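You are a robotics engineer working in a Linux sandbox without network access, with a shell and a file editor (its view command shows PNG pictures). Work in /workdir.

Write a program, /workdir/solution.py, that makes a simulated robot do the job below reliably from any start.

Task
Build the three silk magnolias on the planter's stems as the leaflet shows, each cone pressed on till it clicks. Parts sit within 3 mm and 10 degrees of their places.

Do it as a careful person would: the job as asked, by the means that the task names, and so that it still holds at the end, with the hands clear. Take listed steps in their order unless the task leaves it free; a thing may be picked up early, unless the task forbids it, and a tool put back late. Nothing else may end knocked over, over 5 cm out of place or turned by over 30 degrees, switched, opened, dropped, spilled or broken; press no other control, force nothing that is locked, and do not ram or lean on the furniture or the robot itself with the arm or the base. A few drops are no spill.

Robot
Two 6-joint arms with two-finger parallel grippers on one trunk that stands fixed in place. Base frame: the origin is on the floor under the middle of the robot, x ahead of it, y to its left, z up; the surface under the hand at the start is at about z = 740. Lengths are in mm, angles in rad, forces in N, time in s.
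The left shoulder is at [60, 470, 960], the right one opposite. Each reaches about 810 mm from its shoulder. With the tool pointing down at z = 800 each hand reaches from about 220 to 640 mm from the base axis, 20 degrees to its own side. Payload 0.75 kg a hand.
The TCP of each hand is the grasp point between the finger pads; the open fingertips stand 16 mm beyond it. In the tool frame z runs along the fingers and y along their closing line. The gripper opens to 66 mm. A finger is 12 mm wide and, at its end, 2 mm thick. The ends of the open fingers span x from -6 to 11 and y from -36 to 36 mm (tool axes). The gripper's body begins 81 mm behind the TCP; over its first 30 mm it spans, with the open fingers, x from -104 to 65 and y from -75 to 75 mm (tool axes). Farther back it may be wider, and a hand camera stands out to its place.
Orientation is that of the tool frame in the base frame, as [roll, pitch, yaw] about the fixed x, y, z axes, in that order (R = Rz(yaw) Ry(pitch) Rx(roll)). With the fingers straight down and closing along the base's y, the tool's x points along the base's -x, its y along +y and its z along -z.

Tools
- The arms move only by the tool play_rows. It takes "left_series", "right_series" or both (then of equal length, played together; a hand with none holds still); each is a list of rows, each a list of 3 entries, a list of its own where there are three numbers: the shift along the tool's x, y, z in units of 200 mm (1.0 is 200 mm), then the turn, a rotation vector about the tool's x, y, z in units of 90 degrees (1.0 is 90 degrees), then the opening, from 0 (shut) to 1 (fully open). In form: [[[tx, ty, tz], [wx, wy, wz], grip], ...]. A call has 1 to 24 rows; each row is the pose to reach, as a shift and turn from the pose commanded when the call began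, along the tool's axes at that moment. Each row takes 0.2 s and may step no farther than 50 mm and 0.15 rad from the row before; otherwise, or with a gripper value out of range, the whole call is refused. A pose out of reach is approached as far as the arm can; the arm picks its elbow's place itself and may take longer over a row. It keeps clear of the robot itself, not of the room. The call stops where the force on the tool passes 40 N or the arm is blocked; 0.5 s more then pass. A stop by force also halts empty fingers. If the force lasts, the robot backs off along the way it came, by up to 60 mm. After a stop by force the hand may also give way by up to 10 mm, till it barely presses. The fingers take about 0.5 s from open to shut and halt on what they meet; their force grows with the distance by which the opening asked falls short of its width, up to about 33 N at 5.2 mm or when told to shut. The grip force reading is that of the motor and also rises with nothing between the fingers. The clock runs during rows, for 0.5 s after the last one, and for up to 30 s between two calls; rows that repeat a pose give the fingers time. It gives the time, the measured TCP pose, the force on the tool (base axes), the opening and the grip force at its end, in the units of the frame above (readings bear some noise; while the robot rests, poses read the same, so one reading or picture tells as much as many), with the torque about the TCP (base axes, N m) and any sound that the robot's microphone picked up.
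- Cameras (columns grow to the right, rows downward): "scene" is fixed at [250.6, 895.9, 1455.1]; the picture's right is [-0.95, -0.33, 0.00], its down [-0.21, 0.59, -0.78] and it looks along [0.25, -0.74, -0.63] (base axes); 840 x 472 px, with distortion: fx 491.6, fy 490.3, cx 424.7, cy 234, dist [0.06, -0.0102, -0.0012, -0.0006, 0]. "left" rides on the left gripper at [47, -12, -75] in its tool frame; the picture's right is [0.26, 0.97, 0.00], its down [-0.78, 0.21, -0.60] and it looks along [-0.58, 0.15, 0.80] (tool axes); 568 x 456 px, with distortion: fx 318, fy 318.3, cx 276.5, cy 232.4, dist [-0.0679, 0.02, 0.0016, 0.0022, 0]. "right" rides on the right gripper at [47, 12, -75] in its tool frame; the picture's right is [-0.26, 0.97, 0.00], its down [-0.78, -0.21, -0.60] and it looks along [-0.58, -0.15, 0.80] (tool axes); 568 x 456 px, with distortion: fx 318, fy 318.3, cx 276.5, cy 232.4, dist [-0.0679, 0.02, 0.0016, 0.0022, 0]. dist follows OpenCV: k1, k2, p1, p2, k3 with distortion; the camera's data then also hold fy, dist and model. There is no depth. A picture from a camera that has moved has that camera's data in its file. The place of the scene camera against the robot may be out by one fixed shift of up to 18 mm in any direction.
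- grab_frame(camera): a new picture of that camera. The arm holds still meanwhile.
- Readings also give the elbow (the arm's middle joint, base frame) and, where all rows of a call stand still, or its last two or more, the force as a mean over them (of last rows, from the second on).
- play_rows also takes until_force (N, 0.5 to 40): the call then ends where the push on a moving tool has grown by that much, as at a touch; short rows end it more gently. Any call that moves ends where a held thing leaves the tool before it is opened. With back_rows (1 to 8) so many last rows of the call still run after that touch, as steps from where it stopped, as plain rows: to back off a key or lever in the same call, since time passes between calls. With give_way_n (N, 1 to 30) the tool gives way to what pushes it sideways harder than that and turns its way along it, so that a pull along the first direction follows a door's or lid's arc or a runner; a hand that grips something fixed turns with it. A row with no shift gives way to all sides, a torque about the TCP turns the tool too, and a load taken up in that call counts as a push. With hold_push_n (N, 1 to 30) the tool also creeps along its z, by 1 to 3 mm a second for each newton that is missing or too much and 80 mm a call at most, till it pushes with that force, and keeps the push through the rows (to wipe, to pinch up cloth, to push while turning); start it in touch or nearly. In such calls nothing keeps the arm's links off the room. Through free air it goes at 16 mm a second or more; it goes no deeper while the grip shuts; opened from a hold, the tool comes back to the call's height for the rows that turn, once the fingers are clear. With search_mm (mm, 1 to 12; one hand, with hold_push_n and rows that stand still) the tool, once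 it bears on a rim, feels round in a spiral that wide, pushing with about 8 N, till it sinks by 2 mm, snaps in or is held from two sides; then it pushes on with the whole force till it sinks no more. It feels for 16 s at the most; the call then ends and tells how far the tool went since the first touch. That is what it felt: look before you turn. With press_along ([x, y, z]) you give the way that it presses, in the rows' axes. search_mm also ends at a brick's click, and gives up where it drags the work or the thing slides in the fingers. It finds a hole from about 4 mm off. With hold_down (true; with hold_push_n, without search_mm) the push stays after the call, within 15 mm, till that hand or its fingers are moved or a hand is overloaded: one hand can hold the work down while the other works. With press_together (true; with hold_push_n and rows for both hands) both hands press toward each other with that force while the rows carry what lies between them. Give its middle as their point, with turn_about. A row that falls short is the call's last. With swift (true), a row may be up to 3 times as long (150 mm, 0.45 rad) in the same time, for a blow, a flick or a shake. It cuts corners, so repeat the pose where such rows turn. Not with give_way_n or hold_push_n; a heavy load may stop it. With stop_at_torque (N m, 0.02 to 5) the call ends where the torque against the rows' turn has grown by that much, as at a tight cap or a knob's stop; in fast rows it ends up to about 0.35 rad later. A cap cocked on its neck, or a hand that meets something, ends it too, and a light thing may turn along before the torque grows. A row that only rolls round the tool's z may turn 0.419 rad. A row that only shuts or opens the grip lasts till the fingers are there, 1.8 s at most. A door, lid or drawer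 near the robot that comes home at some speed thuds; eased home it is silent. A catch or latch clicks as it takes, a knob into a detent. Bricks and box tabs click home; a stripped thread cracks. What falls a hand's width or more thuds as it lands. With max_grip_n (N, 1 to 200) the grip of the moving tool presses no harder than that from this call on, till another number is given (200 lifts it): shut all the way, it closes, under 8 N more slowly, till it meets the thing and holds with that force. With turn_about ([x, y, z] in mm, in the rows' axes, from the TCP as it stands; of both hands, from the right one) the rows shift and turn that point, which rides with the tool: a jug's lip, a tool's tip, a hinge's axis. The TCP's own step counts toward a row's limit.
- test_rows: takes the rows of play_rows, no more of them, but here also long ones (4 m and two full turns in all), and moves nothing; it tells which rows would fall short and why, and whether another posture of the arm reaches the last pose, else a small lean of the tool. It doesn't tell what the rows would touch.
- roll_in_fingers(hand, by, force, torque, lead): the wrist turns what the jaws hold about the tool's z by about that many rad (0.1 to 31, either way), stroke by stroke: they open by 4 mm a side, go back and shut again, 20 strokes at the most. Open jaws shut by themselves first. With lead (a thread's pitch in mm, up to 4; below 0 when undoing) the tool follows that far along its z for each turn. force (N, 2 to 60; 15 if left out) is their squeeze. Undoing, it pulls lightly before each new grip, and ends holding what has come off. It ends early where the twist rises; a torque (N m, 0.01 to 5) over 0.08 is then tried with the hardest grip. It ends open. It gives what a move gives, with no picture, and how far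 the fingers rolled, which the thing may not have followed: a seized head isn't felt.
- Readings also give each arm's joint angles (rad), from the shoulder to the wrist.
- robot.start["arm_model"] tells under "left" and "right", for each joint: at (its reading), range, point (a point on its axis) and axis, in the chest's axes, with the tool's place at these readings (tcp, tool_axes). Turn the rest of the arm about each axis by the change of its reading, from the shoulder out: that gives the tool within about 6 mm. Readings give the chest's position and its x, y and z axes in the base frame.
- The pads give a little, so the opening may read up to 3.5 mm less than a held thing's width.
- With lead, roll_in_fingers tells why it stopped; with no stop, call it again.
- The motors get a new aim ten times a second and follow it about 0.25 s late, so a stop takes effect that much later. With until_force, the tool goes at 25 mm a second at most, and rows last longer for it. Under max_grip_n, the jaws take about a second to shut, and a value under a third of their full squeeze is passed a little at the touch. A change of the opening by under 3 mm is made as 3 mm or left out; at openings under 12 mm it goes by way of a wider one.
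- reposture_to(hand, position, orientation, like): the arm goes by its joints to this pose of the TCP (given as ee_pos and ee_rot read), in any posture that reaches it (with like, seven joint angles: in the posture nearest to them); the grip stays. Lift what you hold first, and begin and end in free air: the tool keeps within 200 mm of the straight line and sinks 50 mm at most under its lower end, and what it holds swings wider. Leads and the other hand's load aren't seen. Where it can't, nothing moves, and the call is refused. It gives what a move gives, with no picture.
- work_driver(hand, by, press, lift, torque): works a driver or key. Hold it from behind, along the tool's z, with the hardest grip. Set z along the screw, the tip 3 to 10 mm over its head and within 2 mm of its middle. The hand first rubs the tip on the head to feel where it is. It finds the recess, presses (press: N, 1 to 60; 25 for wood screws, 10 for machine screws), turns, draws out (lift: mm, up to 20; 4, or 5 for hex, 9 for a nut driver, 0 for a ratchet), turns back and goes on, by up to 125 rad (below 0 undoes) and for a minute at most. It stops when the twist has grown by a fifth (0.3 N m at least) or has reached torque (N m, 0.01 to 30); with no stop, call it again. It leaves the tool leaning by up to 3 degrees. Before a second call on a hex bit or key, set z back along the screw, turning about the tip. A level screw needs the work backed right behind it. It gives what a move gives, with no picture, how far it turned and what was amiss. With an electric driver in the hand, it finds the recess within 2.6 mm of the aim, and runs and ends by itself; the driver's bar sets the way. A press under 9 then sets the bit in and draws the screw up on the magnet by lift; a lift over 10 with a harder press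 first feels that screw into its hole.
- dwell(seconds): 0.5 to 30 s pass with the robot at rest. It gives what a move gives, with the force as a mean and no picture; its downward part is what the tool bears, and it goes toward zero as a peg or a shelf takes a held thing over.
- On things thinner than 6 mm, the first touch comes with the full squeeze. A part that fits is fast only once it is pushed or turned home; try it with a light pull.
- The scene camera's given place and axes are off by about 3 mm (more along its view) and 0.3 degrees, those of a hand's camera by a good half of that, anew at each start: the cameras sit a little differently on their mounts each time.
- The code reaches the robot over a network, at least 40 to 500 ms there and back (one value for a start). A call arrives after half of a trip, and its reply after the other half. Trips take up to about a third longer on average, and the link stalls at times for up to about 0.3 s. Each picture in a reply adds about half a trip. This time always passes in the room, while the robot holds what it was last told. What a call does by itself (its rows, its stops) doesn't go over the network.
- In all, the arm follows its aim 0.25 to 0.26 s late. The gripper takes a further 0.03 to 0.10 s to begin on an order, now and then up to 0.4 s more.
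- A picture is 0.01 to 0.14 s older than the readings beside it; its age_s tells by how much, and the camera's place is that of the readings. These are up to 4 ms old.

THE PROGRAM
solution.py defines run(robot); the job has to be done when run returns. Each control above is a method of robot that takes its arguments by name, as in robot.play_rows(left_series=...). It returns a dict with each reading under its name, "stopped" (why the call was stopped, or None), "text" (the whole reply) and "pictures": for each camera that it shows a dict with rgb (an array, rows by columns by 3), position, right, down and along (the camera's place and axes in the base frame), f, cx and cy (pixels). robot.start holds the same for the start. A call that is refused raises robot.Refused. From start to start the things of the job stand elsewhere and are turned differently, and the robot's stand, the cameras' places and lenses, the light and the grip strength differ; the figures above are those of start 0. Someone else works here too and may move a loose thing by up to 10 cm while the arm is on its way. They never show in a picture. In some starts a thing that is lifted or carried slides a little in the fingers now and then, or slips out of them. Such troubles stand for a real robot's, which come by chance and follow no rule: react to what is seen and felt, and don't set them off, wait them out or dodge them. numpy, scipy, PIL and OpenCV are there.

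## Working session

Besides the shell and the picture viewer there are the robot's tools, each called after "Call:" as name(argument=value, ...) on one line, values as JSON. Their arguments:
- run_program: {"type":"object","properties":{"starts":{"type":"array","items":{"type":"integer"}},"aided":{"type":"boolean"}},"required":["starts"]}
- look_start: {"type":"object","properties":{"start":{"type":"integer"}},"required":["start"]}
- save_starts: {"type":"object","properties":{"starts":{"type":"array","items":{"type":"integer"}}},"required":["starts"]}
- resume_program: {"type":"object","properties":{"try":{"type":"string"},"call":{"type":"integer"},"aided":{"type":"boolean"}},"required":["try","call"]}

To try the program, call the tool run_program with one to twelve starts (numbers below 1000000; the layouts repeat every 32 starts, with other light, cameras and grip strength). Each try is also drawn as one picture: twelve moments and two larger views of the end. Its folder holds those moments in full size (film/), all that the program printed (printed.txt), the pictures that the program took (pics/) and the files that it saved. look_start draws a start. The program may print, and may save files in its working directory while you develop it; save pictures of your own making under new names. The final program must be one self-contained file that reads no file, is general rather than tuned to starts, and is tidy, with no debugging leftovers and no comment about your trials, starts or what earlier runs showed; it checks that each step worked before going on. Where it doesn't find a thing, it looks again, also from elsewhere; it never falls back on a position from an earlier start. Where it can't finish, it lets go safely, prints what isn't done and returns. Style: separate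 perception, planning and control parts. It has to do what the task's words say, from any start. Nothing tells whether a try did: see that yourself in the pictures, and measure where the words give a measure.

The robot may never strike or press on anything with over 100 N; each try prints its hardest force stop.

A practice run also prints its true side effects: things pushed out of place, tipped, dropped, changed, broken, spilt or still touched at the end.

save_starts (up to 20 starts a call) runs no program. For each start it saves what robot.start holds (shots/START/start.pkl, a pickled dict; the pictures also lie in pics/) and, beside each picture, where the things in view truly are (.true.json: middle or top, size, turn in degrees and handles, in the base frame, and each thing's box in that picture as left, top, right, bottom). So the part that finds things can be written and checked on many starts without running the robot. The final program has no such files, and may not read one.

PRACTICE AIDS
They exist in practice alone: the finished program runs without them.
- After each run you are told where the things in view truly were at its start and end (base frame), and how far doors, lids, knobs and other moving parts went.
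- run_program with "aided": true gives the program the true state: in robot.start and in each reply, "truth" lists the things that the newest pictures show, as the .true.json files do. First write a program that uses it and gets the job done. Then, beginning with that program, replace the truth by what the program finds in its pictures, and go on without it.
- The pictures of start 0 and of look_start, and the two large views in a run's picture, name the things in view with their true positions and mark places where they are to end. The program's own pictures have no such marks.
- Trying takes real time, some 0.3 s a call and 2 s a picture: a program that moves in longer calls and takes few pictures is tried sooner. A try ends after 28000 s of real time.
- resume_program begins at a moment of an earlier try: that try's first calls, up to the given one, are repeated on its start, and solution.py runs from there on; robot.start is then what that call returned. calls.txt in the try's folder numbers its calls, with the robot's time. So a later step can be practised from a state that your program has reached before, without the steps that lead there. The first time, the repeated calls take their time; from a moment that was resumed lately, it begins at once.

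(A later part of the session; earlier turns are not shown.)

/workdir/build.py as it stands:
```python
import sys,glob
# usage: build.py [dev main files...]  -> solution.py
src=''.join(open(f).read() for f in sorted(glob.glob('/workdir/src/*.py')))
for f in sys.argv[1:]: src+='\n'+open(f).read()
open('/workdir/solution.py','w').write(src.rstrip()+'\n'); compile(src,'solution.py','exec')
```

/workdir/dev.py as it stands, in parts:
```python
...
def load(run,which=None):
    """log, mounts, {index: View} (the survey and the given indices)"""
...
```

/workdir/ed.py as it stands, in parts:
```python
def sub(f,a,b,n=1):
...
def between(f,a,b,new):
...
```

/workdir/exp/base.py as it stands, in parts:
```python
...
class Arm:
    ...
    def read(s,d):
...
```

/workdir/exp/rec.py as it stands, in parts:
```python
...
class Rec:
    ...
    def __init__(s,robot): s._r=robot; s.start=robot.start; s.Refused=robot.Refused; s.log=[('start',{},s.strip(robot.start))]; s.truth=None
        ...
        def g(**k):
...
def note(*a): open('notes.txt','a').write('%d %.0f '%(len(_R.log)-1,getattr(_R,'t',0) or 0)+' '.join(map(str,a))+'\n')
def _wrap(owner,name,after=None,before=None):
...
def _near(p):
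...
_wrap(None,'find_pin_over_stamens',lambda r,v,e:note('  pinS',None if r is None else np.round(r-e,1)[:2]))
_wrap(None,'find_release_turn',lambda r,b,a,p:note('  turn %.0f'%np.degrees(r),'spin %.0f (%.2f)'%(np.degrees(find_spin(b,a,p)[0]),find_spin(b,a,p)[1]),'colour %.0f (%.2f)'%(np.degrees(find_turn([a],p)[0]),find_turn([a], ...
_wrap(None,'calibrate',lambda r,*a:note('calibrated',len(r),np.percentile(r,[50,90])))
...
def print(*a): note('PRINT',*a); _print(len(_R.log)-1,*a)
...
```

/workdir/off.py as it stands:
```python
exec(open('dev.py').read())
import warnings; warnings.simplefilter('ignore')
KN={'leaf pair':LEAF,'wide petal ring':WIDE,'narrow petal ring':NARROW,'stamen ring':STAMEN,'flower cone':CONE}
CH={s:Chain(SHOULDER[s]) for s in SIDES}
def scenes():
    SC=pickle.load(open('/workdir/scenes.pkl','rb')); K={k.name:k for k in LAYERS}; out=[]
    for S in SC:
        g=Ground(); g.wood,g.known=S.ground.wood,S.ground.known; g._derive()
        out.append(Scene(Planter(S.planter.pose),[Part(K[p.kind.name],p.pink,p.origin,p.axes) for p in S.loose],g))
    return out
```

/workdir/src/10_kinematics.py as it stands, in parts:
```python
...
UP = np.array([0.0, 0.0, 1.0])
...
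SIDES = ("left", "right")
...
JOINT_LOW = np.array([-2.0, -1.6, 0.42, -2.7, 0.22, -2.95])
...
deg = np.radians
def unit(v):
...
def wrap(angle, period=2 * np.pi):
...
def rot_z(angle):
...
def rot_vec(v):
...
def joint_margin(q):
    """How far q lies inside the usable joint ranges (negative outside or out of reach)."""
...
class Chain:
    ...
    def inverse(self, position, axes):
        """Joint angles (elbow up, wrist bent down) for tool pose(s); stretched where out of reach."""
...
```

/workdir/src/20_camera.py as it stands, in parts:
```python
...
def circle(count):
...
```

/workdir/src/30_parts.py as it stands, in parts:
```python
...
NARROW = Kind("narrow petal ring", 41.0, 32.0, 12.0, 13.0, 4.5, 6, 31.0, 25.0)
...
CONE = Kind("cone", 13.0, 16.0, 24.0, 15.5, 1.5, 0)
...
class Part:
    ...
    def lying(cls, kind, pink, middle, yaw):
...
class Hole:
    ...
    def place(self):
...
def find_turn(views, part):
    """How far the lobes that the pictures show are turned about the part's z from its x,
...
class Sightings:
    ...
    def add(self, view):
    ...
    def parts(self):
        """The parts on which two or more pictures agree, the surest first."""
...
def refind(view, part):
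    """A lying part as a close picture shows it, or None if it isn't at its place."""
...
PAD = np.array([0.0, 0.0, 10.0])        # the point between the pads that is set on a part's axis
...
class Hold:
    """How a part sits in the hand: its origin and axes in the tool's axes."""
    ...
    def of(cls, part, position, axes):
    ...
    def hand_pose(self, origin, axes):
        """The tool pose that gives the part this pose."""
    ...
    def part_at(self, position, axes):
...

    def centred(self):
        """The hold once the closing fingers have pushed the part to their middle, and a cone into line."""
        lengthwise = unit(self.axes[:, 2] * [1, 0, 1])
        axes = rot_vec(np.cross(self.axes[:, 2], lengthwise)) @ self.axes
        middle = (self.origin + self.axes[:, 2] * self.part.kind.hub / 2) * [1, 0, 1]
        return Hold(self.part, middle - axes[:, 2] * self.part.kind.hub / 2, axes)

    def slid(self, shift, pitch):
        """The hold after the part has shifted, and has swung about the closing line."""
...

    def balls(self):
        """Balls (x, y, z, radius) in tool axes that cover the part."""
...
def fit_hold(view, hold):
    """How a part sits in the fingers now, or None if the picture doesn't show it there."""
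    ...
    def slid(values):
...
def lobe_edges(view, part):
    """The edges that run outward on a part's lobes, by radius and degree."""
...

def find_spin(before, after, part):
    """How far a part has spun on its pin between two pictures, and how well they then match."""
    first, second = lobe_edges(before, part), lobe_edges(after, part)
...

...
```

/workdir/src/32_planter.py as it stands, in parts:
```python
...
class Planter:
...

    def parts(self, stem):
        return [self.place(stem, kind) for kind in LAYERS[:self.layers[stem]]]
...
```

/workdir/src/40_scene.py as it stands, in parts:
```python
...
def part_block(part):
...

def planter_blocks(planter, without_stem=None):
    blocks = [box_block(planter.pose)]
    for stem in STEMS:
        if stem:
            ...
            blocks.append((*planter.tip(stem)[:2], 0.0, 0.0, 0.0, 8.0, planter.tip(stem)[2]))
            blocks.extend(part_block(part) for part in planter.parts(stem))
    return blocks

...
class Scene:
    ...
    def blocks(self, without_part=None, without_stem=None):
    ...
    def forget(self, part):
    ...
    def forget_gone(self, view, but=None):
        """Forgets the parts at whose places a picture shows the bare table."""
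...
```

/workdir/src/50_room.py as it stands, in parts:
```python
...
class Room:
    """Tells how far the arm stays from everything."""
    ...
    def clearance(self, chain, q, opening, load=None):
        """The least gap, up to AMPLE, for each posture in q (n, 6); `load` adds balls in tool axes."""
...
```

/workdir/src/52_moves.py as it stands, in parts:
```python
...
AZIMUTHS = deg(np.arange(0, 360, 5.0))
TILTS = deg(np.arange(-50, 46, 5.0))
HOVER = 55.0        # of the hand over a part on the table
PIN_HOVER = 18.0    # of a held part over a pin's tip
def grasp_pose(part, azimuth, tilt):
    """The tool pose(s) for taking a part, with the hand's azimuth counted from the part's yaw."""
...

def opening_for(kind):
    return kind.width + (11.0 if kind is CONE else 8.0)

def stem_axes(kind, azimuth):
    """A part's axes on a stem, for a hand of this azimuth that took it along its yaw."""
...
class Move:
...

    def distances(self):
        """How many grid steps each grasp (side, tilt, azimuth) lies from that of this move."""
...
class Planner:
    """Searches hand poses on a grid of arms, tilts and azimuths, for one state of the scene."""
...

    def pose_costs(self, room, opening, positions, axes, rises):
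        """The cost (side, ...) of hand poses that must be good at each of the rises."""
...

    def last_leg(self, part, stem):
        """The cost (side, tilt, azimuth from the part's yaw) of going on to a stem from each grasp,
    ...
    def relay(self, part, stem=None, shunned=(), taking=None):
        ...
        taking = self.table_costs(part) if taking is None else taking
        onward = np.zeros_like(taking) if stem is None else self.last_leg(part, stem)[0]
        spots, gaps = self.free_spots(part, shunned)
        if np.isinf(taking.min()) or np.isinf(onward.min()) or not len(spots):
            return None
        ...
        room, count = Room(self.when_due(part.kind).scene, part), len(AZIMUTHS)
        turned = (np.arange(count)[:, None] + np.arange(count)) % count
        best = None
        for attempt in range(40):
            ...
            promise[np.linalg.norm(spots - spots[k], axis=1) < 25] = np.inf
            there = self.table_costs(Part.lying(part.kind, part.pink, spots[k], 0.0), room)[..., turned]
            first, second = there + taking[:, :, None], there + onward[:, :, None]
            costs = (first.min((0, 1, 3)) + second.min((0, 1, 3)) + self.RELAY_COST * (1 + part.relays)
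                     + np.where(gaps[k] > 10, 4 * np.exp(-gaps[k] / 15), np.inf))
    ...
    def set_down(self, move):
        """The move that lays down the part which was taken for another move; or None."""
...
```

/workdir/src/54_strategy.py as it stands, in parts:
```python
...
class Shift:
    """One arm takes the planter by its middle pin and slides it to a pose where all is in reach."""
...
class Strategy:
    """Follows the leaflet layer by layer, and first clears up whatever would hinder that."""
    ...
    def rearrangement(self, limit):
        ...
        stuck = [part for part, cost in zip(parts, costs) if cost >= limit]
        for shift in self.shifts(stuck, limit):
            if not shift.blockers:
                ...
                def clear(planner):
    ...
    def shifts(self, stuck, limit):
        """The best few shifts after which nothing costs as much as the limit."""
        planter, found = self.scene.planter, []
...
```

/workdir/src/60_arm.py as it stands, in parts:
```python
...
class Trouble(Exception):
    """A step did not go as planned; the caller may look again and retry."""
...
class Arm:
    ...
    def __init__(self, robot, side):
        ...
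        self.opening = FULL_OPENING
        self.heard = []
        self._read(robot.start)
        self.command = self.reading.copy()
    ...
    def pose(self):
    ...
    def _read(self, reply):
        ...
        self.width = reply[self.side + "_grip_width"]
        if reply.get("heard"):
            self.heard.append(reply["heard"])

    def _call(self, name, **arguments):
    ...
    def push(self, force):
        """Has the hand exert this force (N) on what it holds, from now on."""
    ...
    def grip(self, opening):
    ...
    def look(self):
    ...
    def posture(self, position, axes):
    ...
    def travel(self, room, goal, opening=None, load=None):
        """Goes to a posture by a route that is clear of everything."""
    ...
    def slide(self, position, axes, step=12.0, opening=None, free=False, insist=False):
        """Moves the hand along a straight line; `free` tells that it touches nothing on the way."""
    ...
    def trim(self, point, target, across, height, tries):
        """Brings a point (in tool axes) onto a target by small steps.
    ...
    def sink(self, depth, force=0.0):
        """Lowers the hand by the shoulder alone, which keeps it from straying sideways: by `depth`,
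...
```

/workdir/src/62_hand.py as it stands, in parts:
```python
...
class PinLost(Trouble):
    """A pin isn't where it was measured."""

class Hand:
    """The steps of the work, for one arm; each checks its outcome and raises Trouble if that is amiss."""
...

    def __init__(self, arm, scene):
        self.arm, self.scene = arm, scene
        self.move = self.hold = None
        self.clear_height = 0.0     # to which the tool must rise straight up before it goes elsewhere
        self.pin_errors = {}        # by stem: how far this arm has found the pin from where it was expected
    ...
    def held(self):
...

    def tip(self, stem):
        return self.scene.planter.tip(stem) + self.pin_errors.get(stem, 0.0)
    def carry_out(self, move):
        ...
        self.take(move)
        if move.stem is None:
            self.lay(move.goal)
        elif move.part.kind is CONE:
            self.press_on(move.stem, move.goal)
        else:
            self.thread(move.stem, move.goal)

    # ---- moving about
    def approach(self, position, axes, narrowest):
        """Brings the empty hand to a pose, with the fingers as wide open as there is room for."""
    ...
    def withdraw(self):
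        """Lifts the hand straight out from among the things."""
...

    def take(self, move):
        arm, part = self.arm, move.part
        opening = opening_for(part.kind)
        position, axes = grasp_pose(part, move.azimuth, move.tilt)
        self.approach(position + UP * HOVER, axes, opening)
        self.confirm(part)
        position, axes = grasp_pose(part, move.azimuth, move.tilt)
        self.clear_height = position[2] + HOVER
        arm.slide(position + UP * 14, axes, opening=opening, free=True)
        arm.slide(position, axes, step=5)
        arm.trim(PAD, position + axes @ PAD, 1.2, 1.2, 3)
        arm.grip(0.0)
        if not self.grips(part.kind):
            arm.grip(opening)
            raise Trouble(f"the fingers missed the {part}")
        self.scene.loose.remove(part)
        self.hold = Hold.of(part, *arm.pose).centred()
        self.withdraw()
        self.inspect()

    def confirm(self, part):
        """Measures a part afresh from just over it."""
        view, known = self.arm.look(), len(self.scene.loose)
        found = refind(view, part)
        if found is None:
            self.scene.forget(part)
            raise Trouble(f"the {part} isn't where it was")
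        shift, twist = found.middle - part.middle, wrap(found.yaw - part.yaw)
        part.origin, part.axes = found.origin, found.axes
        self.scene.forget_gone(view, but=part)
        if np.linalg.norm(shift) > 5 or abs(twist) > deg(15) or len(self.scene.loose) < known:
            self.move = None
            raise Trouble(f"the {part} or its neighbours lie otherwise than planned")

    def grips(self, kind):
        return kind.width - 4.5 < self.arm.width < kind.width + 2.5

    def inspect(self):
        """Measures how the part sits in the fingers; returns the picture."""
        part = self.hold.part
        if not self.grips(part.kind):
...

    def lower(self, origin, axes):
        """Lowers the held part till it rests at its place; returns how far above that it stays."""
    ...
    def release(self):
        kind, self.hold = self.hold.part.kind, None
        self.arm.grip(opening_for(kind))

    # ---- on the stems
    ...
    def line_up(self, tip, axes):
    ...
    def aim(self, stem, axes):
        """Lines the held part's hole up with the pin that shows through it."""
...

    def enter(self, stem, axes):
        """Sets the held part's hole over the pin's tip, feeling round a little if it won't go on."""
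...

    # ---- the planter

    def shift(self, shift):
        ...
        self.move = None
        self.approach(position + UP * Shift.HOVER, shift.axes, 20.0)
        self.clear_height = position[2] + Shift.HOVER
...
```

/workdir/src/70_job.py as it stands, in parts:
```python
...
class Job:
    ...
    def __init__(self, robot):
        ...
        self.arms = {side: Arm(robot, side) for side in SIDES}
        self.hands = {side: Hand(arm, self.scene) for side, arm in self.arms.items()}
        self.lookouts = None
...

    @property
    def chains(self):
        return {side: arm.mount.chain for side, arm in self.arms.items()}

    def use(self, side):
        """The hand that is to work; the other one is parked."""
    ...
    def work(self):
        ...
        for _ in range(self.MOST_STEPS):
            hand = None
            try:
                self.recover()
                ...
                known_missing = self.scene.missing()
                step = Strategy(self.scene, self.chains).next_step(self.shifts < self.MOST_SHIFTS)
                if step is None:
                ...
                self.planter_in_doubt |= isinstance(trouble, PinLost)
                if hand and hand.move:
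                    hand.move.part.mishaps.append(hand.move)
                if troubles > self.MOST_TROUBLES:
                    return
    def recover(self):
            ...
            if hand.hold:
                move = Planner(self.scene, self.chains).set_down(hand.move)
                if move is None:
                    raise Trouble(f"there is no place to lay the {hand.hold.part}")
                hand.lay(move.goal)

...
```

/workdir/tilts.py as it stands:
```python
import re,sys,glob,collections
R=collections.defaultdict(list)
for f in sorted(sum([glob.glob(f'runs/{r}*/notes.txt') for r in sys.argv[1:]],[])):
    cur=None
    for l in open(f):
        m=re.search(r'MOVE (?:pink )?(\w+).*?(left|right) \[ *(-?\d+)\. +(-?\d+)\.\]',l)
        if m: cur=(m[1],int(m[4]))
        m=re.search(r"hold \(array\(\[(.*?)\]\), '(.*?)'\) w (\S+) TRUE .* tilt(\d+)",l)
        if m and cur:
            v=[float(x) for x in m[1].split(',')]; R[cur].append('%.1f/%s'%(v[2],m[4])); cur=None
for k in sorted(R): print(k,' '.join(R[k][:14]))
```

```bash
cd /workdir && cat ed.py && cat > t.py <<'E'
exec(open('ed.py').read())
M='src/52_moves.py'
between(M,'def opening_for(kind):','def stem_axes','''def is_crosswise(kind, azimuth):
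    """Whether the fingers meet a cone so far askew that they hold it as it lies, by its ends."""
    return (kind is CONE) & (abs(wrap(azimuth, np.pi)) > deg(12))


def settled(kind, azimuth):
    """The hand's azimuth from the part's yaw once the fingers have shut, which pushes a cone into line."""
    return azimuth - wrap(azimuth, np.pi) * (kind is CONE) * ~is_crosswise(kind, azimuth)


def opening_for(kind, crosswise=False):
    return (kind.hub if crosswise else kind.width) + (11.0 if kind is CONE else 8.0)


''')
between(M,'    def pose_costs(','    def last_leg','''    def pose_costs(self, room, opening, positions, axes, rises, slack=0.0):
        """The cost (side, ...) of hand poses that must be good at each of the rises.

        A `slack` of 1 allows for the small errors that turn up as a plan is carried out."""
        costs = np.full((len(SIDES),) + positions.shape[:-1], np.inf)
        for side, out in zip(SIDES, costs):
            chain = self.chains[side]
            q = np.array([chain.inverse(positions + UP * rise, axes) for rise in rises])
            margin = joint_margin(q).min(0) + 0.03 * slack
            usable = (margin > 0) & (np.ptp(q, axis=0).max(-1) < 1.0)
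            if usable.any():
                q = q[:, usable]
                gap = np.min([room.clearance(chain, level, opening) for level in q], axis=0) + 2 * slack
                strain = 1.5 * np.exp(-margin[usable] / 0.08) + np.exp((JOINT_LOW[2] - q[..., 2].min(0)) / 0.15)
                out[usable] = np.where(gap > 0, 4 * np.exp(-abs(gap) / 5) + 0.4 * abs(q[0, :, 3]) + strain, np.inf)
        return costs

    def reach_costs(self, part, room, crosswise=False):
        """The cost (side, tilt, azimuth from the part's yaw) of having the hand at a lying part."""
        positions, axes = grasp_pose(part, *np.meshgrid(AZIMUTHS, TILTS))
        return self.pose_costs(room, opening_for(part.kind, crosswise), positions, axes, (0.0, HOVER))

    @staticmethod
    def grasp_costs(part):
        """The cost (side, tilt, azimuth from the part's yaw) of gripping a part, wherever it lies."""
        costs = (TILTS[:, None] / deg(40)) ** 4 + sum(4.0 * (move.distances() < 3.5) for move in part.mishaps)
        if part.kind is CONE:
            costs = costs + np.where(is_crosswise(CONE, AZIMUTHS), 2.5 + 1.5 * abs(np.sin(2 * AZIMUTHS)),
                                     30 * np.sin(AZIMUTHS) ** 2)
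        return costs

    def table_costs(self, part):
        """The cost (side, tilt, azimuth from the part's yaw) of taking a lying part."""
        room = Room(self.scene, part)
        costs = self.reach_costs(part, room)
        if part.kind is CONE:
            costs = np.where(is_crosswise(CONE, AZIMUTHS), self.reach_costs(part, room, True), costs)
        return costs + self.grasp_costs(part)

    def seat_costs(self, hold, stem, axes, slack=0.0):
        """The cost (side, ...) of lowering a held part with these axes onto a stem."""
        planter, kind = self.scene.planter, hold.part.kind
        seat = planter.place(stem, kind).origin
        rises = (0.0, planter.tip(stem)[2] - seat[2] + PIN_HOVER)
        return self.pose_costs(Room(self.scene, without_stem=stem), opening_for(kind), *hold.hand_pose(seat, axes),
                               rises, slack)

    def stem_costs(self, kind, stem):
        """The cost (side, tilt on the table, azimuth from the planter's yaw) of threading a part.

        The camera is to be on top there, looking down the part's hole."""
        part = Part.lying(kind, False, (0.0, 0.0), 0.0)
        azimuths, tilts = np.meshgrid(AZIMUTHS, TILTS)
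        if kind is CONE:
            costs = np.where(tilts < deg(-32), ((tilts + deg(46)) / deg(8)) ** 2, np.inf)
        else:
            costs = np.where(tilts > deg(12), ((tilts - deg(28)) / deg(14)) ** 2, np.inf)
        costs, usable = np.array([costs] * len(SIDES)), np.isfinite(costs)
        hold = Hold.of(part, *grasp_pose(part, 0 * azimuths[usable], tilts[usable]))
        costs[:, usable] += self.seat_costs(hold, stem, stem_axes(kind, self.scene.planter.pose[2] + azimuths[usable]))
        return costs

    def turn_on_stem(self, move, hold, axes):
        """The axes for a part on its stem, `axes` if they will do, given how it really sits in the fingers."""
        turns = wrap(AZIMUTHS[::len(AZIMUTHS) // (move.part.kind.lobes or len(AZIMUTHS))])
        costs = self.seat_costs(hold, move.stem, rot_z(turns) @ axes, 1.0)[SIDES.index(move.side)]
        if np.isinf(costs.min()):
            return None
        return rot_z(turns[np.argmin(costs + 2.0 * (turns != 0) + abs(turns))]) @ axes

''')
sub(M,'''        onward = np.zeros_like(taking) if stem is None else self.last_leg(part, stem)[0]
''','''        onward = np.zeros_like(taking) if stem is None else self.last_leg(part, stem)[0]
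        onward = onward + self.grasp_costs(replace(part, mishaps=[]))
''')
sub(M,'''        turned = (np.arange(count)[:, None] + np.arange(count)) % count
''','''        laying, retaking = ((np.arange(count)[:, None] + np.round(azimuths / AZIMUTHS[1]).astype(int)) % count
                            for azimuths in (settled(part.kind, AZIMUTHS), AZIMUTHS))
''')
sub(M,'''            there = self.table_costs(Part.lying(part.kind, part.pink, spots[k], 0.0), room)[..., turned]
            first, second = there + taking[:, :, None], there + onward[:, :, None]
''','''            there = self.reach_costs(Part.lying(part.kind, part.pink, spots[k], 0.0), room)
            first, second = there[..., laying] + taking[:, :, None], there[..., retaking] + onward[:, :, None]
''')
S='src/40_scene.py'
sub(S,'''            blocks.extend(part_block(part) for part in planter.parts(stem))
''','''            blocks.extend(np.add(part_block(part), [0, 0, 0, 0, 0, 6, 4]) for part in planter.parts(stem))
''')
sub(S,'''def planter_blocks(planter, without_stem=None):
''','''def planter_blocks(planter, without_stem=None):
    """The box, the stems and, with a margin as a touch would spin them, the parts on the stems."""
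''')
E
python3 t.py && export OMP_NUM_THREADS=1 OPENBLAS_NUM_THREADS=1 && (python3 plan_all.py $(seq 0 2 30) > o1.txt 2>&1 &) ; python3 plan_all.py $(seq 1 2 31) > o2.txt 2>&1; sleep 15; cat o1.txt o2.txt | cut -c1-200
```

```text
def sub(f,a,b,n=1):
    s=open('/workdir/src/'+f).read(); assert s.count(a)>=1,(f,a); open('/workdir/src/'+f,'w').write(s.replace(a,b) if n==0 else s.replace(a,b,n))
def between(f,a,b,new):
    s=open('/workdir/src/'+f).read(); i=s.index(a); j=s.index(b,i) if b else len(s); open('/workdir/src/'+f,'w').write(s[:i]+new+s[j:])
0 OK 21 lL> SHIFT[l -38,-14,-12] lL1 lR2 lR> lL1 wL0 wL3 wL0 nL1 nR1 nR> nL1 sL1 sL3 sL5 cR3 cR> cL3 cL> cL3 11s
2 OK 22 sR> SHIFT[r -28,48,-12] lL> cR> cL> lR1 lL1 lR1 wL0 wL4 wL1 nR0 nL1 nR1 sR1 sL1 sR1 cR3 cL> cL3 cL> cL3 18s
4 OK 18 lL1 lR2 lL4 wL0 wL> wR1 wL1 nL1 nR1 nR> nL1 sL1 sR1 sR> sL1 cR3 cL3 cR4 11s
6 OK 22 sR> nL> sL> SHIFT[l -66,-24,0] cL> cL> lR1 lL1 lR3 wL0 wL1 wL1 nR1 nL1 nR3 sL1 sR1 sL1 cL4 cR5 cL> cL3 17s
8 OK 19 lL1 lR1 lR> lL1 wL0 wL> wR1 wL1 nR1 nL1 nR> nL1 sL1 sR2 sL1 cR3 cL> cL3 cR4 10s
10 OK 18 lR1 lL4 lR3 wL2 wL> wR1 wR2 nR0 nR> nL2 nR1 sR1 sL2 sL> sR1 cR3 cL3 cR5 9s
12 OK 21 lR> lR1 lL1 lR1 wL0 wL> wR1 wL> wR1 nR0 nR> nL1 nR1 sR0 sL1 sR1 cR6 cL> cR3 cR> cR3 11s
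14 OK 21 SHIFT[r -20,-35,-12] lR1 lR2 lL5 wL0 wL> wL> wR8 wL2 nR0 nR3 nR0 sL1 sR> sR2 sL2 cL3 cL> cR3 cL> cL3 18s
16 OK 22 cL> lL1 lR3 lR> lL1 wL0 wL0 wL0 nR1 nR> nL1 nR> nL1 sL0 sL1 sL1 cL> cL3 cR> cR3 cL> cL4 12s
18 OK 18 lR1 lL1 lR> lL1 wL0 wL3 wL1 nR0 nR> nL1 nR> nL1 sL1 sR1 sL1 cL3 cL3 cL5 9s
20 OK 18 cL> lL1 lR1 lR> lL1 wL0 wL2 wL1 nR0 nL1 nR3 sL0 sR1 sL1 cL3 cL5 cL> cL4 9s
22 OK 17 lR1 lL1 lR4 wL0 wL> wR1 wR2 nR0 nR> nL1 nR1 sR0 sL1 sR1 cR3 cL3 cL3 8s
24 OK 19 cL> lL1 lR1 lR2 wL0 wL> wR1 wR4 nR0 nR> nL1 nR2 sR1 sL1 sR2 cR3 cL3 cL> cL3 9s
26 OK 23 SHIFT[l -55,0,-12] lL> cL> cR> lL0 lR1 lR> lL1 wL0 wL2 wL0 nL1 nR1 nR> nL1 sL1 sR1 sL1 cL3 cL> cR3 cR> cL3 14s
28 OK 21 SHIFT[l -40,0,0] cR> cL> cL> lR1 lL1 lR3 wL0 wL1 wL1 nR0 nL2 nR2 sR1 sL1 sL2 cL3 cR> cR3 cL> cL4 15s
30 OK 19 sL> lL1 lR1 lL6 wL0 wL> wR1 wL3 nR0 nL2 nR3 sL0 sR1 sL3 cR3 cR> cL3 cL> cL3 9s
1 OK 17 lR1 lL1 lR3 wL0 wL2 wL1 nR0 nR> nL0 nR3 sL1 sR1 sL1 cR3 cL3 cR> cR3 9s
3 OK 20 SHIFT[r -20,35,0] lR1 lL4 lR3 wL1 wL> wL> wR1 wL> wR2 nR0 nR> nL1 nR2 sR1 sL1 sR2 cL3 cR4 cR4 13s
5 OK 24 SHIFT[l -42,35,0] cL> cL> lL1 lR> lL1 lR> lL1 wL0 wL1 wL0 nR0 nR> nL1 nR> nL1 sR1 sL1 sL2 cR4 cL> cL3 cL> cL3 11s
7 OK 18 cR> lR1 lL2 lR2 wL0 wL2 wL1 nR0 nL2 nR2 sL0 sL2 sR1 cR3 cR> cL3 cR> cR3 8s
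9 OK 21 sR> lR1 lL1 lR> lR1 wL0 wL> wR1 wL1 nR0 nR> nL1 nR1 sR1 sL3 sR1 cR3 cR> cL3 cL> cL3 12s
11 LEFT ['cone'] 17 lR1 lL1 lR5 wL0 wL> wR1 wL1 nR0 nL1 nR2 sL1 sR5 sL> sL1 cR3 cR> cL3 50s
13 LEFT ['cone', 'cone'] 16 cL> lL1 lR2 lR> lL1 wL0 wL1 wL0 nL1 nR1 nR> nL1 sL0 sL1 sL1 cL5 47s
15 OK 20 cL> lL1 lR> lL1 lR> lL1 wL0 wL1 wL0 nL1 nL1 nR> nL1 sL0 sL1 sL3 cL3 cL3 cL> cL3 12s
17 OK 21 lL> cL> cR> lL1 lR1 lR> lL1 wL0 wL2 wL1 nR0 nL1 nR> nL1 sR1 sL1 sL1 cL3 cR3 cL> cR3 12s
19 OK 20 SHIFT[l -38,-14,0] cL> lL1 lL> lL1 lR1 wL0 wL1 wL0 nR1 nR> nL4 nR4 sL0 sL1 sL1 cL3 cL4 cL> cL3 14s
21 OK 23 SHIFT[l -54,45,0] cL> cR> lR0 lL1 lL> lL1 wL0 wL1 wL1 nR0 nL1 nR> nL1 sR0 sL0 sL1 cR> cR3 cR> cL5 cR> cR3 17s
23 OK 16 lL1 lR2 lR4 wL0 wL> wR1 wL3 nL1 nR1 nR3 sL1 sR1 sL3 cR2 cR3 cR5 14s
25 OK 23 sR> sL> cL> lL1 lR1 lR2 wL0 wL> wR1 wL1 nR1 nR1 nR1 sL1 sL> sR1 sL1 cR> cR3 cR> cR3 cL> cL3 20s
27 OK 20 cL> lL1 lR1 lR> lL1 wL0 wL1 wL1 nL1 nR1 nR> nL1 sL1 sR1 sL3 cL5 cL> cL5 cR> cL4 21s
29 OK 17 lL1 lR1 lR2 wL0 wL> wL> wR1 wL3 nR0 nL2 nR1 sL0 sR1 sR1 cR4 cL5 cL6 19s
31 OK 22 SHIFT[l 19,16,0] cR> lL1 lR1 lR> lL1 wL0 wL> wR1 wL1 nR1 nR> nL1 nR> nL1 sL1 sR1 sL1 cL3 cR3 cR> cL3 13sTraceback (most recent call last):
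  File "/workdir/t.py", line 3, in <module>
    between(M,'def opening_for(kind):','def stem_axes','''def is_crosswise(kind, azimuth):
    ~~~~~~~^^^^^^^^^^^^^^^^^^^^^^^^^^^^^^^^^^^^^^^^^^^^^^^^^^^^^^^^^^^^^^^^^^^^^^^^^^^^^^^
        """Whether the fingers meet a cone so far askew that they hold it as it lies, by its ends."""
        ^^^^^^^^^^^^^^^^^^^^^^^^^^^^^^^^^^^^^^^^^^^^^^^^^^^^^^^^^^^^^^^^^^^^^^^^^^^^^^^^^^^^^^^^^^^^^
    ...<11 lines>...
    
    
    ''')
    ^^^^
  File "<string>", line 4, in between
FileNotFoundError: [Errno 2] No such file or directory: '/workdir/src/src/52_moves.py'
```

```bash
cd /workdir && sed -i "s#'src/52_moves.py'#'52_moves.py'#; s#'src/40_scene.py'#'40_scene.py'#" t.py && python3 t.py && cat > pa.sh <<'E'
export OMP_NUM_THREADS=1 OPENBLAS_NUM_THREADS=1
python3 plan_all.py $(seq 0 2 30) > o1.txt 2>&1 &
python3 plan_all.py $(seq 1 2 31) > o2.txt 2>&1
wait
cat o1.txt o2.txt | sort -n > o.txt
E
bash pa.sh; cut -c1-170 o.txt
```

```text
0 OK 23 lL> SHIFT[l -38,-14,-12] lR> sL> lL1 lR2 lR> lL1 wL0 wL4 wL1 nL1 nR1 nR> nL1 sL1 sL4 sL1 cR3 cR> cL3 cL> cL3 26s
1 OK 17 lR1 lL1 lR4 wL1 wL2 wL1 nR0 nR> nL1 nR3 sR1 sL1 sL1 cR3 cL3 cR> cR3 13s
2 OK 23 sR> cL> SHIFT[r -66,-24,0] cR> lR1 lR1 lL6 wL0 wL> wL> wR3 wL2 nR1 nR2 nR0 sR1 sL1 sR1 cR3 cL> cL3 cL> cL2 42s
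3 OK 20 SHIFT[r -31,26,0] cL> lR1 lL3 lR3 wL2 wL> wR1 wL> wR2 nR0 nR> nL2 nR2 sR1 sL2 sR2 cL3 cR4 cR4 17s
4 OK 18 lL1 lR2 lL5 wL0 wL> wR2 wL1 nL1 nR2 nR> nL1 sL1 sR2 sR> sL1 cR3 cL3 cR5 12s
5 OK 24 SHIFT[l -54,45,0] sL> cL> lL1 lR> lL1 lR> lL1 wL0 wL1 wL1 nR1 nR> nL1 nR> nL1 sL0 sL1 sL2 cR5 cR> cL3 cL> cL3 18s
6 OK 23 sR> nL> sL> SHIFT[l -66,-24,0] cL> cL> lL1 lR1 lR3 wL0 wL1 wL1 nR1 nL1 nR4 sL1 sR1 sL1 cR4 cR> cL3 cL> cL3 20s
7 OK 18 cR> lR1 lL2 lR2 wL0 wL3 wL1 nR0 nL3 nR2 sR0 sL2 sL2 cR3 cR> cL3 cR> cR3 11s
8 OK 19 lL1 lR1 lR> lL1 wL0 wL> wR1 wL1 nR1 nL1 nR> nL1 sL1 sR2 sL2 cR3 cR> cL3 cR5 15s
9 OK 21 sR> lR1 lL1 lR> lR1 wL0 wL> wR1 wL2 nR0 nR> nL1 nR1 sR1 sL3 sR2 cR3 cR> cL3 cL> cL3 15s
10 OK 18 lR1 lL4 lR3 wL2 wL> wR1 wR2 nR0 nR> nL2 nR1 sR1 sL2 sL> sR1 cR3 cL3 cR5 14s
11 LEFT ['cone'] 18 sL> lR1 lL1 lR> lL1 wL0 wL> wR1 wL1 nR0 nL1 nR2 sL0 sR7 sL1 cR3 cR> cL3 65s
12 OK 22 lR> lR1 lL1 lR2 wL1 wL> wR1 wL> wR1 nR0 nR> nL1 nR1 sR0 sL1 sR1 cL> cL3 cR> cR3 cR> cR2 19s
13 OK 23 cL> SHIFT[l -55,0,0] cL> lR1 lL1 lR> lL1 wL0 wL1 wL1 nL1 nR1 nR> nL1 sL0 sR2 sL2 cL> cL3 cL> cL3 cL> cL3 30s
14 OK 21 SHIFT[r -40,0,-12] lR1 lR3 lL1 wL0 nR> wL> wR1 wL1 nR1 nR3 nR0 sL1 sL> sR2 sL1 cL3 cL> cR4 cL> cL3 32s
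15 OK 19 cL> lL1 lR> lL1 lR> lL1 wL0 wL1 wL0 nL1 nL1 nR> nL1 sL0 sL1 sL4 cL3 cL3 cL4 13s
16 OK 22 cL> lL1 lR3 lR> lL1 wL0 wL1 wL0 nR1 nR> nL1 nR> nL1 sL0 sL1 sL1 cL> cL3 cR> cR3 cL> cL3 15s
17 OK 21 lL> cL> cR> lL1 lR1 lR> lL1 wL0 wL3 wL1 nR1 nL1 nR> nL1 sR1 sL1 sL1 cL3 cR3 cL> cL3 14s
18 OK 18 lR1 lL1 lR> lL1 wL0 wL4 wL1 nR0 nR> nL1 nR> nL1 sL1 sR1 sL1 cL3 cL3 cL5 14s
19 OK 21 cL> cL> lL1 lL> lL1 lR4 wL0 wL1 wL0 nR1 nR> nL2 nR4 sL0 sL1 sL1 cL4 cL> cL3 cL> cL3 12s
20 OK 19 cL> cL> lL1 lR1 lR> lL1 wL0 wL4 wL1 nR0 nL1 nR3 sL0 sR1 sL1 cL3 cL6 cL> cL3 18s
21 OK 21 SHIFT[l -54,45,0] cL> lR0 lL1 lL> lL1 wL0 wL1 wL1 nR0 nL1 nR> nL1 sR0 sL1 sL1 cR4 cR> cL3 cR> cR3 21s
22 OK 17 lR1 lL1 lR4 wL0 wL> wR1 wR2 nR0 nR> nL1 nR2 sR0 sL1 sR2 cR3 cL3 cL3 19s
23 OK 16 lL1 lR2 lR4 wL0 wL> wR2 wL3 nL1 nR1 nR4 sL1 sR1 sL3 cR3 cL3 cR5 16s
24 OK 20 cL> lL1 lR1 lR2 wL0 wL> wR1 wR5 nR0 nR> nL1 nR2 sR1 sL1 sR2 cR3 cL> cL3 cL> cL2 20s
25 OK 22 sR> sL> cL> cR> lL1 lR1 lR2 wL0 wL> wR1 wL1 nR1 nR1 nR1 sL1 sR1 sL1 cR3 cR> cR3 cL> cL3 22s
26 OK 22 SHIFT[l -55,0,-12] lL> cR> lL0 lR2 lR> lL1 wL0 wL3 wL0 nL1 nR1 nR> nL1 sL1 sR1 sL1 cL3 cL> cR3 cR> cL3 22s
27 OK 20 cL> lL1 lR2 lR> lL1 wL0 wL1 wL1 nL1 nR1 nR> nL1 sL1 sR2 sL3 cL3 cL> cL3 cL> cL3 17s
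28 OK 22 SHIFT[l -40,0,0] sL> cR> cL> cL> lR1 lL1 lR3 wL0 wL2 wL1 nR0 nL3 nR2 sL0 sR1 sL1 cL4 cR> cR3 cL> cR3 27s
29 OK 19 lL1 lR1 lR3 wL0 wL> wL> wR1 wL3 nR0 nL2 nR1 sL1 sR1 sR1 cR4 cR> cL3 cL> cL3 20s
30 OK 19 sL> lL1 lR1 lL7 wL0 wL> wR1 wL3 nR0 nL2 nR3 sL0 sR1 sL3 cR3 cR> cL3 cL> cL3 14s
31 OK 21 cR> lL1 lR1 lR> lL2 wL0 wL> wR1 wL1 nR1 nR> nL1 nR> nL2 sL1 sR2 sL3 cR3 cL3 cR> cR3 16s
```

```bash
cd /workdir && cat > t.py <<'E'
exec(open('ed.py').read())
S='54_strategy.py'
sub(S,'''        for shift in self.shifts(stuck, limit):''','''        for shift in self.shifts(stuck, min(max(costs) - limit / 3, 14.0)):''')
sub(S,'''"""The best few shifts after which nothing costs as much as the limit."""''','''"""The best few shifts that free the stuck parts, and after which nothing costs as much as the limit."""''')
H='62_hand.py'
sub(H,'''        if move.stem is None:
            self.lay(move.goal)
        elif move.part.kind is CONE:
            self.press_on(move.stem, move.goal)
        else:
            self.thread(move.stem, move.goal)
''','''        if move.stem is None:
            self.lay(move)
        elif move.part.kind is CONE:
            self.press_on(move)
        else:
            self.thread(move)
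''')
between(H,'    def take(self, move):','    def lower(self','''    def take(self, move):
        arm, part = self.arm, move.part
        opening = opening_for(part.kind, move.crosswise)
        position, axes = grasp_pose(part, move.azimuth, move.tilt)
        self.approach(position + UP * HOVER, axes, opening)
        self.confirm(move)
        position, axes = grasp_pose(part, move.azimuth, move.tilt)
        self.clear_height = position[2] + HOVER
        arm.slide(position + UP * 14, axes, opening=opening, free=True)
        arm.slide(position, axes, step=5)
        arm.trim(PAD, position + axes @ PAD, 1.2, 1.2, 3)
        arm.grip(0.0)
        if not self.grips():
            arm.grip(opening)
            raise Trouble(f"the fingers missed the {part}")
        self.scene.loose.remove(part)
        self.hold = Hold.of(part, *arm.pose).centred(not move.crosswise)
        self.withdraw()
        self.inspect()

    def confirm(self, move):
        """Measures a part afresh from just over it, and checks that the move still suits it."""
        part, view = move.part, self.arm.look()
        found = refind(view, part)
        if found is None:
            self.scene.forget(part)
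            raise Trouble(f"the {part} isn't where it was")
        shift, twist, known = found.middle - part.middle, wrap(found.yaw - part.yaw), len(self.scene.loose)
        part.origin, part.axes = found.origin, found.axes
        self.scene.forget_gone(view, but=part)
        if (np.linalg.norm(shift) > 5 or abs(twist) > deg(15) or len(self.scene.loose) < known
                or not self.planner.can_take(move)):
            self.move = None
            raise Trouble(f"the {part} or its neighbours lie otherwise than planned")

    def grips(self):
        """Whether the fingers are as far apart as the part is wide."""
        kind = self.move.part.kind
        return kind.width - 4.5 < self.arm.width < (kind.hub if self.move.crosswise else kind.width) + 2.5

    def inspect(self):
        """Measures how the part sits in the fingers."""
        part = self.hold.part
        if not self.grips():
            raise Trouble(f"the {part} has slipped")
        if self.move.crosswise:
            return
        view = self.arm.look()
        hold = fit_hold(view, self.hold)
        if hold is None:
            raise Trouble(f"the {part} doesn't sit well in the fingers")
        twist, match = find_turn([view], hold.part_at(*view.hand)) if part.kind.lobes else (0.0, 0.0)
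        self.hold = replace(hold, axes=hold.axes @ rot_z(twist * (match > 0.3)))
        self.glance = view, self.hold.part_at(*view.hand)

    def carry(self, origin, axes):
        """Brings the held part through the air to a pose."""
        goal = self.arm.posture(*self.hold.hand_pose(origin, axes))
        self.arm.travel(Room(self.scene), goal, load=self.hold.balls())

    def lay(self, move):
        """Lays the held part on the table; the hand is turned as planned, however the part sits in it."""
        arm, part = self.arm, self.hold.part
        axes = grasp_pose(move.goal, settled(part.kind, move.azimuth), move.tilt)[1] @ self.hold.axes
        origin = move.goal.middle - axes[:, 2] * part.kind.hub / 2
        self.carry(origin + UP * HOVER, axes)
        self.clear_height = arm.pose[0][2]
        arm.slide(*self.hold.hand_pose(origin + UP * 10, axes), free=True)
        self.lower(origin, axes)
        laid = Part.lying(part.kind, part.pink, self.held.middle, self.held.yaw)
        self.release()
        self.scene.loose.append(replace(laid, relays=part.relays + 1, mishaps=part.mishaps))
        self.withdraw()

''')
sub(H,'''        kind, self.hold = self.hold.part.kind, None
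        self.arm.grip(opening_for(kind))
''','''        kind, self.hold = self.hold.part.kind, None
        self.arm.grip(opening_for(kind, self.move.crosswise))
''')
between(H,'    def enter(self','    # ---- the planter','''    def hover(self, stem, axes):
        """Brings the held part over a pin, turned so that the hand has room to lower it; returns its axes."""
        for attempt in range(4):
            turned = self.planner.turn_on_stem(self.move, self.hold, axes)
            if turned is None:
                break
            if attempt and np.allclose(turned, axes):
                return axes
            axes = turned
            self.carry(self.tip(stem) + UP * PIN_HOVER, axes)
            self.clear_height = self.arm.pose[0][2]
            self.inspect()
        raise Trouble(f"the {self.hold.part} sits too far askew in the fingers")

    def enter(self, stem, axes):
        """Sets the held part's hole over the pin's tip, feeling round a little if it won't go on."""
        for offset in (*np.zeros((2, 3)), *circle(5) * 1.5):
            if self.hold.part.kind is not CONE and not self.aim(stem, axes) and not self.scene.planter.confirmed:
                raise PinLost("a pin doesn't show through the hole")
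            self.line_up(self.tip(stem) + offset, axes)
            for depth, force in ((self.held.origin[2] - self.tip(stem)[2] + 1, 6.0), (0.0, 5.0)):
                self.arm.sink(depth, force)
                if self.held.origin[2] < self.tip(stem)[2] - 4.5:
                    return
            self.arm.slide(*self.hold.hand_pose(self.tip(stem) + UP * 7, axes), step=5)
            self.inspect()
            if self.planner.turn_on_stem(self.move, self.hold, axes) is None:
                raise Trouble(f"the {self.hold.part} sits too far askew in the fingers")
        raise PinLost(f"the {self.hold.part} won't go onto the pin")

    def thread(self, move):
        stem, axes = move.stem, self.hover(move.stem, move.goal.axes)
        self.enter(stem, axes)
        goal = replace(move.goal, origin=np.r_[self.tip(stem)[:2], move.goal.origin[2]], axes=axes)
        if self.lower(goal.origin, axes) > 4.5:
            raise Trouble(f"the {goal} sticks on the pin")
        self.scene.planter.add_layer(stem)
        if goal.kind.lobes:
            self.leave_straight(goal)
        else:
            self.release()
        self.withdraw()

    def leave_straight(self, goal):
        """Lets go of leaves or petals on their pin, and turns them back if they spin as it does."""
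        arm = self.arm
        for _ in range(4):
            placed = self.held
            glances = [self.glance, (arm.look(), placed)] if goal.kind is NARROW else []
            self.release()
            view = arm.look()
            error = wrap(find_yaw_on_pin([*glances, (view, placed)]) - goal.yaw, 2 * np.pi / goal.kind.lobes)
            if abs(error) < self.TURN_TOLERANCE:
                return
            placed = replace(goal, axes=rot_z(goal.yaw + error))
            self.glance = view, placed
            self.grip_again(placed, error)
            arm.slide(*self.hold.hand_pose(goal.origin + UP * 3, goal.axes), step=4)
            self.lower(goal.origin, goal.axes)
        self.release()

    def grip_again(self, placed, error):
        """Takes a part on its pin, from a side that leaves the hand room to turn it back by `error`."""
        arm, (position, axes) = self.arm, self.arm.pose

        def swung(angle):
            return placed.origin + rot_z(angle) @ (position - placed.origin), rot_z(angle) @ axes

        def ease(start):
            q = np.array([arm.mount.chain.inverse(*swung(angle)) for angle in (start, start - error)])
            gap = Room(self.scene, without_stem=self.move.stem).clearance(arm.mount.chain, q, arm.width)
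            return min(joint_margin(q).min() / 0.02, gap.min()) - 5 * abs(start)

        start = max((0.0, error / 2, error), key=ease)
        if start:
            arm.slide(*swung(start), step=6)
        arm.grip(0.0)
        self.hold = Hold.of(placed, *arm.pose)

    def press_on(self, move):
        """Sets the cone on the pin and presses ever harder till it clicks."""
        arm = self.arm
        self.enter(move.stem, self.hover(move.stem, move.goal.axes))
        arm.heard.clear()
        try:
            for force in self.PRESSES:
                arm.push(-UP * force)
                if "snap" in arm.heard or np.linalg.norm(self.held.origin - move.goal.origin) > 7.5:
                    break
            arm.push(np.zeros(3))
        except Stopped:
            pass
        if "snap" not in arm.heard:
            raise Trouble("the cone didn't click")
        self.scene.planter.add_layer(move.stem)
        self.release()
        self.withdraw()

''')
sub(H,'''    def __init__(self, arm, scene):
        self.arm, self.scene = arm, scene
        self.move = self.hold = None
''','''    def __init__(self, arm, scene, chains):
        self.arm, self.scene, self.chains = arm, scene, chains
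        self.move = self.hold = None
        self.glance = None          # the last picture of the held part, and that part's pose in it
''')
sub(H,'''    def tip(self, stem):''','''    @property
    def planner(self):
        return Planner(self.scene, self.chains())

    def tip(self, stem):''')
sub(H,'''            self.move = None
            raise Trouble(f"the {part} or its neighbours lie otherwise than planned")''','''            raise Surprise(f"the {part} or its neighbours lie otherwise than planned")''')
sub(H,'''class Hand:''','''class Surprise(Trouble):
    """Things lie otherwise than a move was planned for, which is no fault of that move."""


class Hand:''')
sub(H,'''        self.move = None
        self.approach(position + UP * Shift.HOVER''','''        self.approach(position + UP * Shift.HOVER''')
J='70_job.py'
sub(J,'''Hand(arm, self.scene) for''','''Hand(arm, self.scene, self.chains) for''')
sub(J,'''    @property
    def chains(self):''','''    def chains(self):''')
sub(J,'''Strategy(self.scene, self.chains)''','''Strategy(self.scene, self.chains())''')
sub(J,'''                move = Planner(self.scene, self.chains).set_down(hand.move)''','''                move = hand.planner.set_down(hand.move)''')
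sub(J,'''                hand.lay(move.goal)''','''                hand.lay(move)''')
sub(J,'''            hand = None
            try:''','''            step = None
            try:''')
sub(J,'''                if hand and hand.move:
                    hand.move.part.mishaps.append(hand.move)
''','''                if isinstance(step, Move) and not isinstance(trouble, Surprise):
                    step.part.mishaps.append(step)
''')
M='52_moves.py'
sub(M,'''    def distances(self):''','''    @property
    def crosswise(self):
        return is_crosswise(self.part.kind, self.azimuth)

    def distances(self):''')
sub(M,'''    def seat_costs(self''','''    def can_take(self, move):
        """Whether a move's grasp is in reach and clear, as the part lies now."""
        position, axes = grasp_pose(move.part, move.azimuth, move.tilt)
        costs = self.pose_costs(Room(self.scene, move.part), opening_for(move.part.kind, move.crosswise),
                                position[None], axes[None], (0.0, HOVER), 1.0)
        return np.isfinite(costs[SIDES.index(move.side), 0])

    def seat_costs(self''')
P='30_parts.py'
between(P,'    def centred(self):','    def slid(self','''    def centred(self, in_line):
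        """The hold once the closing fingers have pushed the part to their middle, and maybe into line."""
        lengthwise = unit(self.axes[:, 2] * [1, 0, 1])
        axes = rot_vec(np.cross(self.axes[:, 2], lengthwise) * in_line) @ self.axes
        middle = (self.origin + self.axes[:, 2] * self.part.kind.hub / 2) * [1, 0, 1]
        return Hold(self.part, middle - axes[:, 2] * self.part.kind.hub / 2, axes)

''')
between(P,'def find_spin(',None,'''def find_spin(before, after):
    """How far a part's lobes have turned against its supposed pose between two glances (picture, part),
    and how well they then match."""
    first, second = lobe_edges(*before), lobe_edges(*after)
    match = np.fft.irfft(np.fft.rfft(second) * np.conj(np.fft.rfft(first))).sum(0)
    match /= np.sqrt((first ** 2).sum() * (second ** 2).sum()) + 1e-9
    steps = np.arange(-29, 30)
    return deg(steps[np.argmax(match[steps])]), match[steps].max()


def find_yaw_on_pin(glances):
    """The yaw of a part on its pin in the last of some glances (picture, supposed part).

    Its outline tells, unless it lies on petals of its own colour: then it is followed from the first glance."""
    view, part = glances[-1]
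    spins = [find_spin(*pair) for pair in zip(glances, glances[1:])]
    if spins and all(match > 0.2 for _, match in spins):
        return part.yaw + sum(spin for spin, _ in spins)
    return part.yaw + find_turn([view], part)[0]
''')
sub('32_planter.py','''    def parts(self, stem):''','''    def add_layer(self, stem):
        self.layers[stem] += 1
        self.confirmed = False

    def parts(self, stem):''')
s=open('exp/rec.py').read()
i=s.index("_wrap(None,'find_release_turn'"); j=s.index('\n',i)
s=s[:i]+"_wrap(None,'find_yaw_on_pin',lambda r,g:note('  turn %.0f'%np.degrees(wrap(r-g[-1][1].yaw)),['%.0f (%.2f)'%(np.degrees(a),b) for a,b in (find_spin(*p) for p in zip(g,g[1:]))],_near(g[-1][1])))"+s[j:]
open('exp/rec.py','w').write(s)
E
python3 t.py && grep -n "heard" runs/016_start9/notes.txt | head -3; python3 - <<'E'
import pickle,glob,collections
c=collections.Counter()
for f in glob.glob('/workdir/runs/01[56]*/log.pkl'):
    for n,k,d in pickle.load(open(f,'rb')):
        if d.get('heard'): c[repr(d['heard'])]+=1
print(c)
E
export OMP_NUM_THREADS=1; python3 plan_all.py 11 & python3 plan_all.py 2; wait
```

```text
Counter({"'snap'": 15, "'pop'": 2, "'thud'": 1})
11 OK 23 sL> SHIFT[l -38,14,-12] sL> cR> cR> lR1 lL1 lR2 wL0 wL3 wL1 nR0 nL1 nR1 sL0 sL3 sL1 cR> cL3 cR> cR3 cR> cR2 56s
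2 OK 23 sR> cL> SHIFT[r -66,-24,0] cR> lR1 lR1 lL6 wL0 wL> wL> wR3 wL2 nR1 nR2 nR0 sR1 sL1 sR1 cR3 cL> cL3 cL> cL2 61s
```

```bash
cd /workdir && grep -B4 -A3 "None pop" runs/015*/notes.txt | cut -c1-170; cat > t.py <<'E'
exec(open('ed.py').read())
sub('60_arm.py','        self.heard = []\n','        self.heard = ""                 # the sounds so far\n')
sub('60_arm.py','''        if reply.get("heard"):
            self.heard.append(reply["heard"])
''','''        self.heard += str(reply.get("heard") or "")
''')
sub('62_hand.py','arm.heard.clear()','arm.heard = ""')
E
python3 t.py; python3 build.py exp/rec.py
```

```text
runs/015_start21/notes.txt-1212 1813   push 0.0 [387.1 -12.4 915.4] [2.9, 1.0, -6.1]
runs/015_start21/notes.txt-1214 1816 MOVE cone [ 715. -190.] right [180. -50.] -> [ 350. -115.] 21.8
runs/015_start21/notes.txt-1217 1824   refind (array([1.6, 0.6]), '4') TRUE d[-3. -1.  0.] yaw0 tilt92
runs/015_start21/notes.txt-1225 1834   hold (array([-4.3, -0.1, -3.2]), '-9.0') w 13.7 TRUE d[-5. -1.  0.] yaw93 tilt85
runs/015_start21/notes.txt:1227 1842 EVENT None pop
runs/015_start21/notes.txt-1229 1847 EVENT stopped in row 12 (right hand): the force on the tool passed its limit at 40 N (the readings are from after the stop); the comm
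runs/015_start21/notes.txt-1229 1847 PRINT the right arm was stopped: stopped in row 12 (right hand): the force on the tool passed its limit at 40 N (the readings are fro
runs/015_start21/notes.txt-1236 1863   lower [ 1.4 -1.8  4.4]
```

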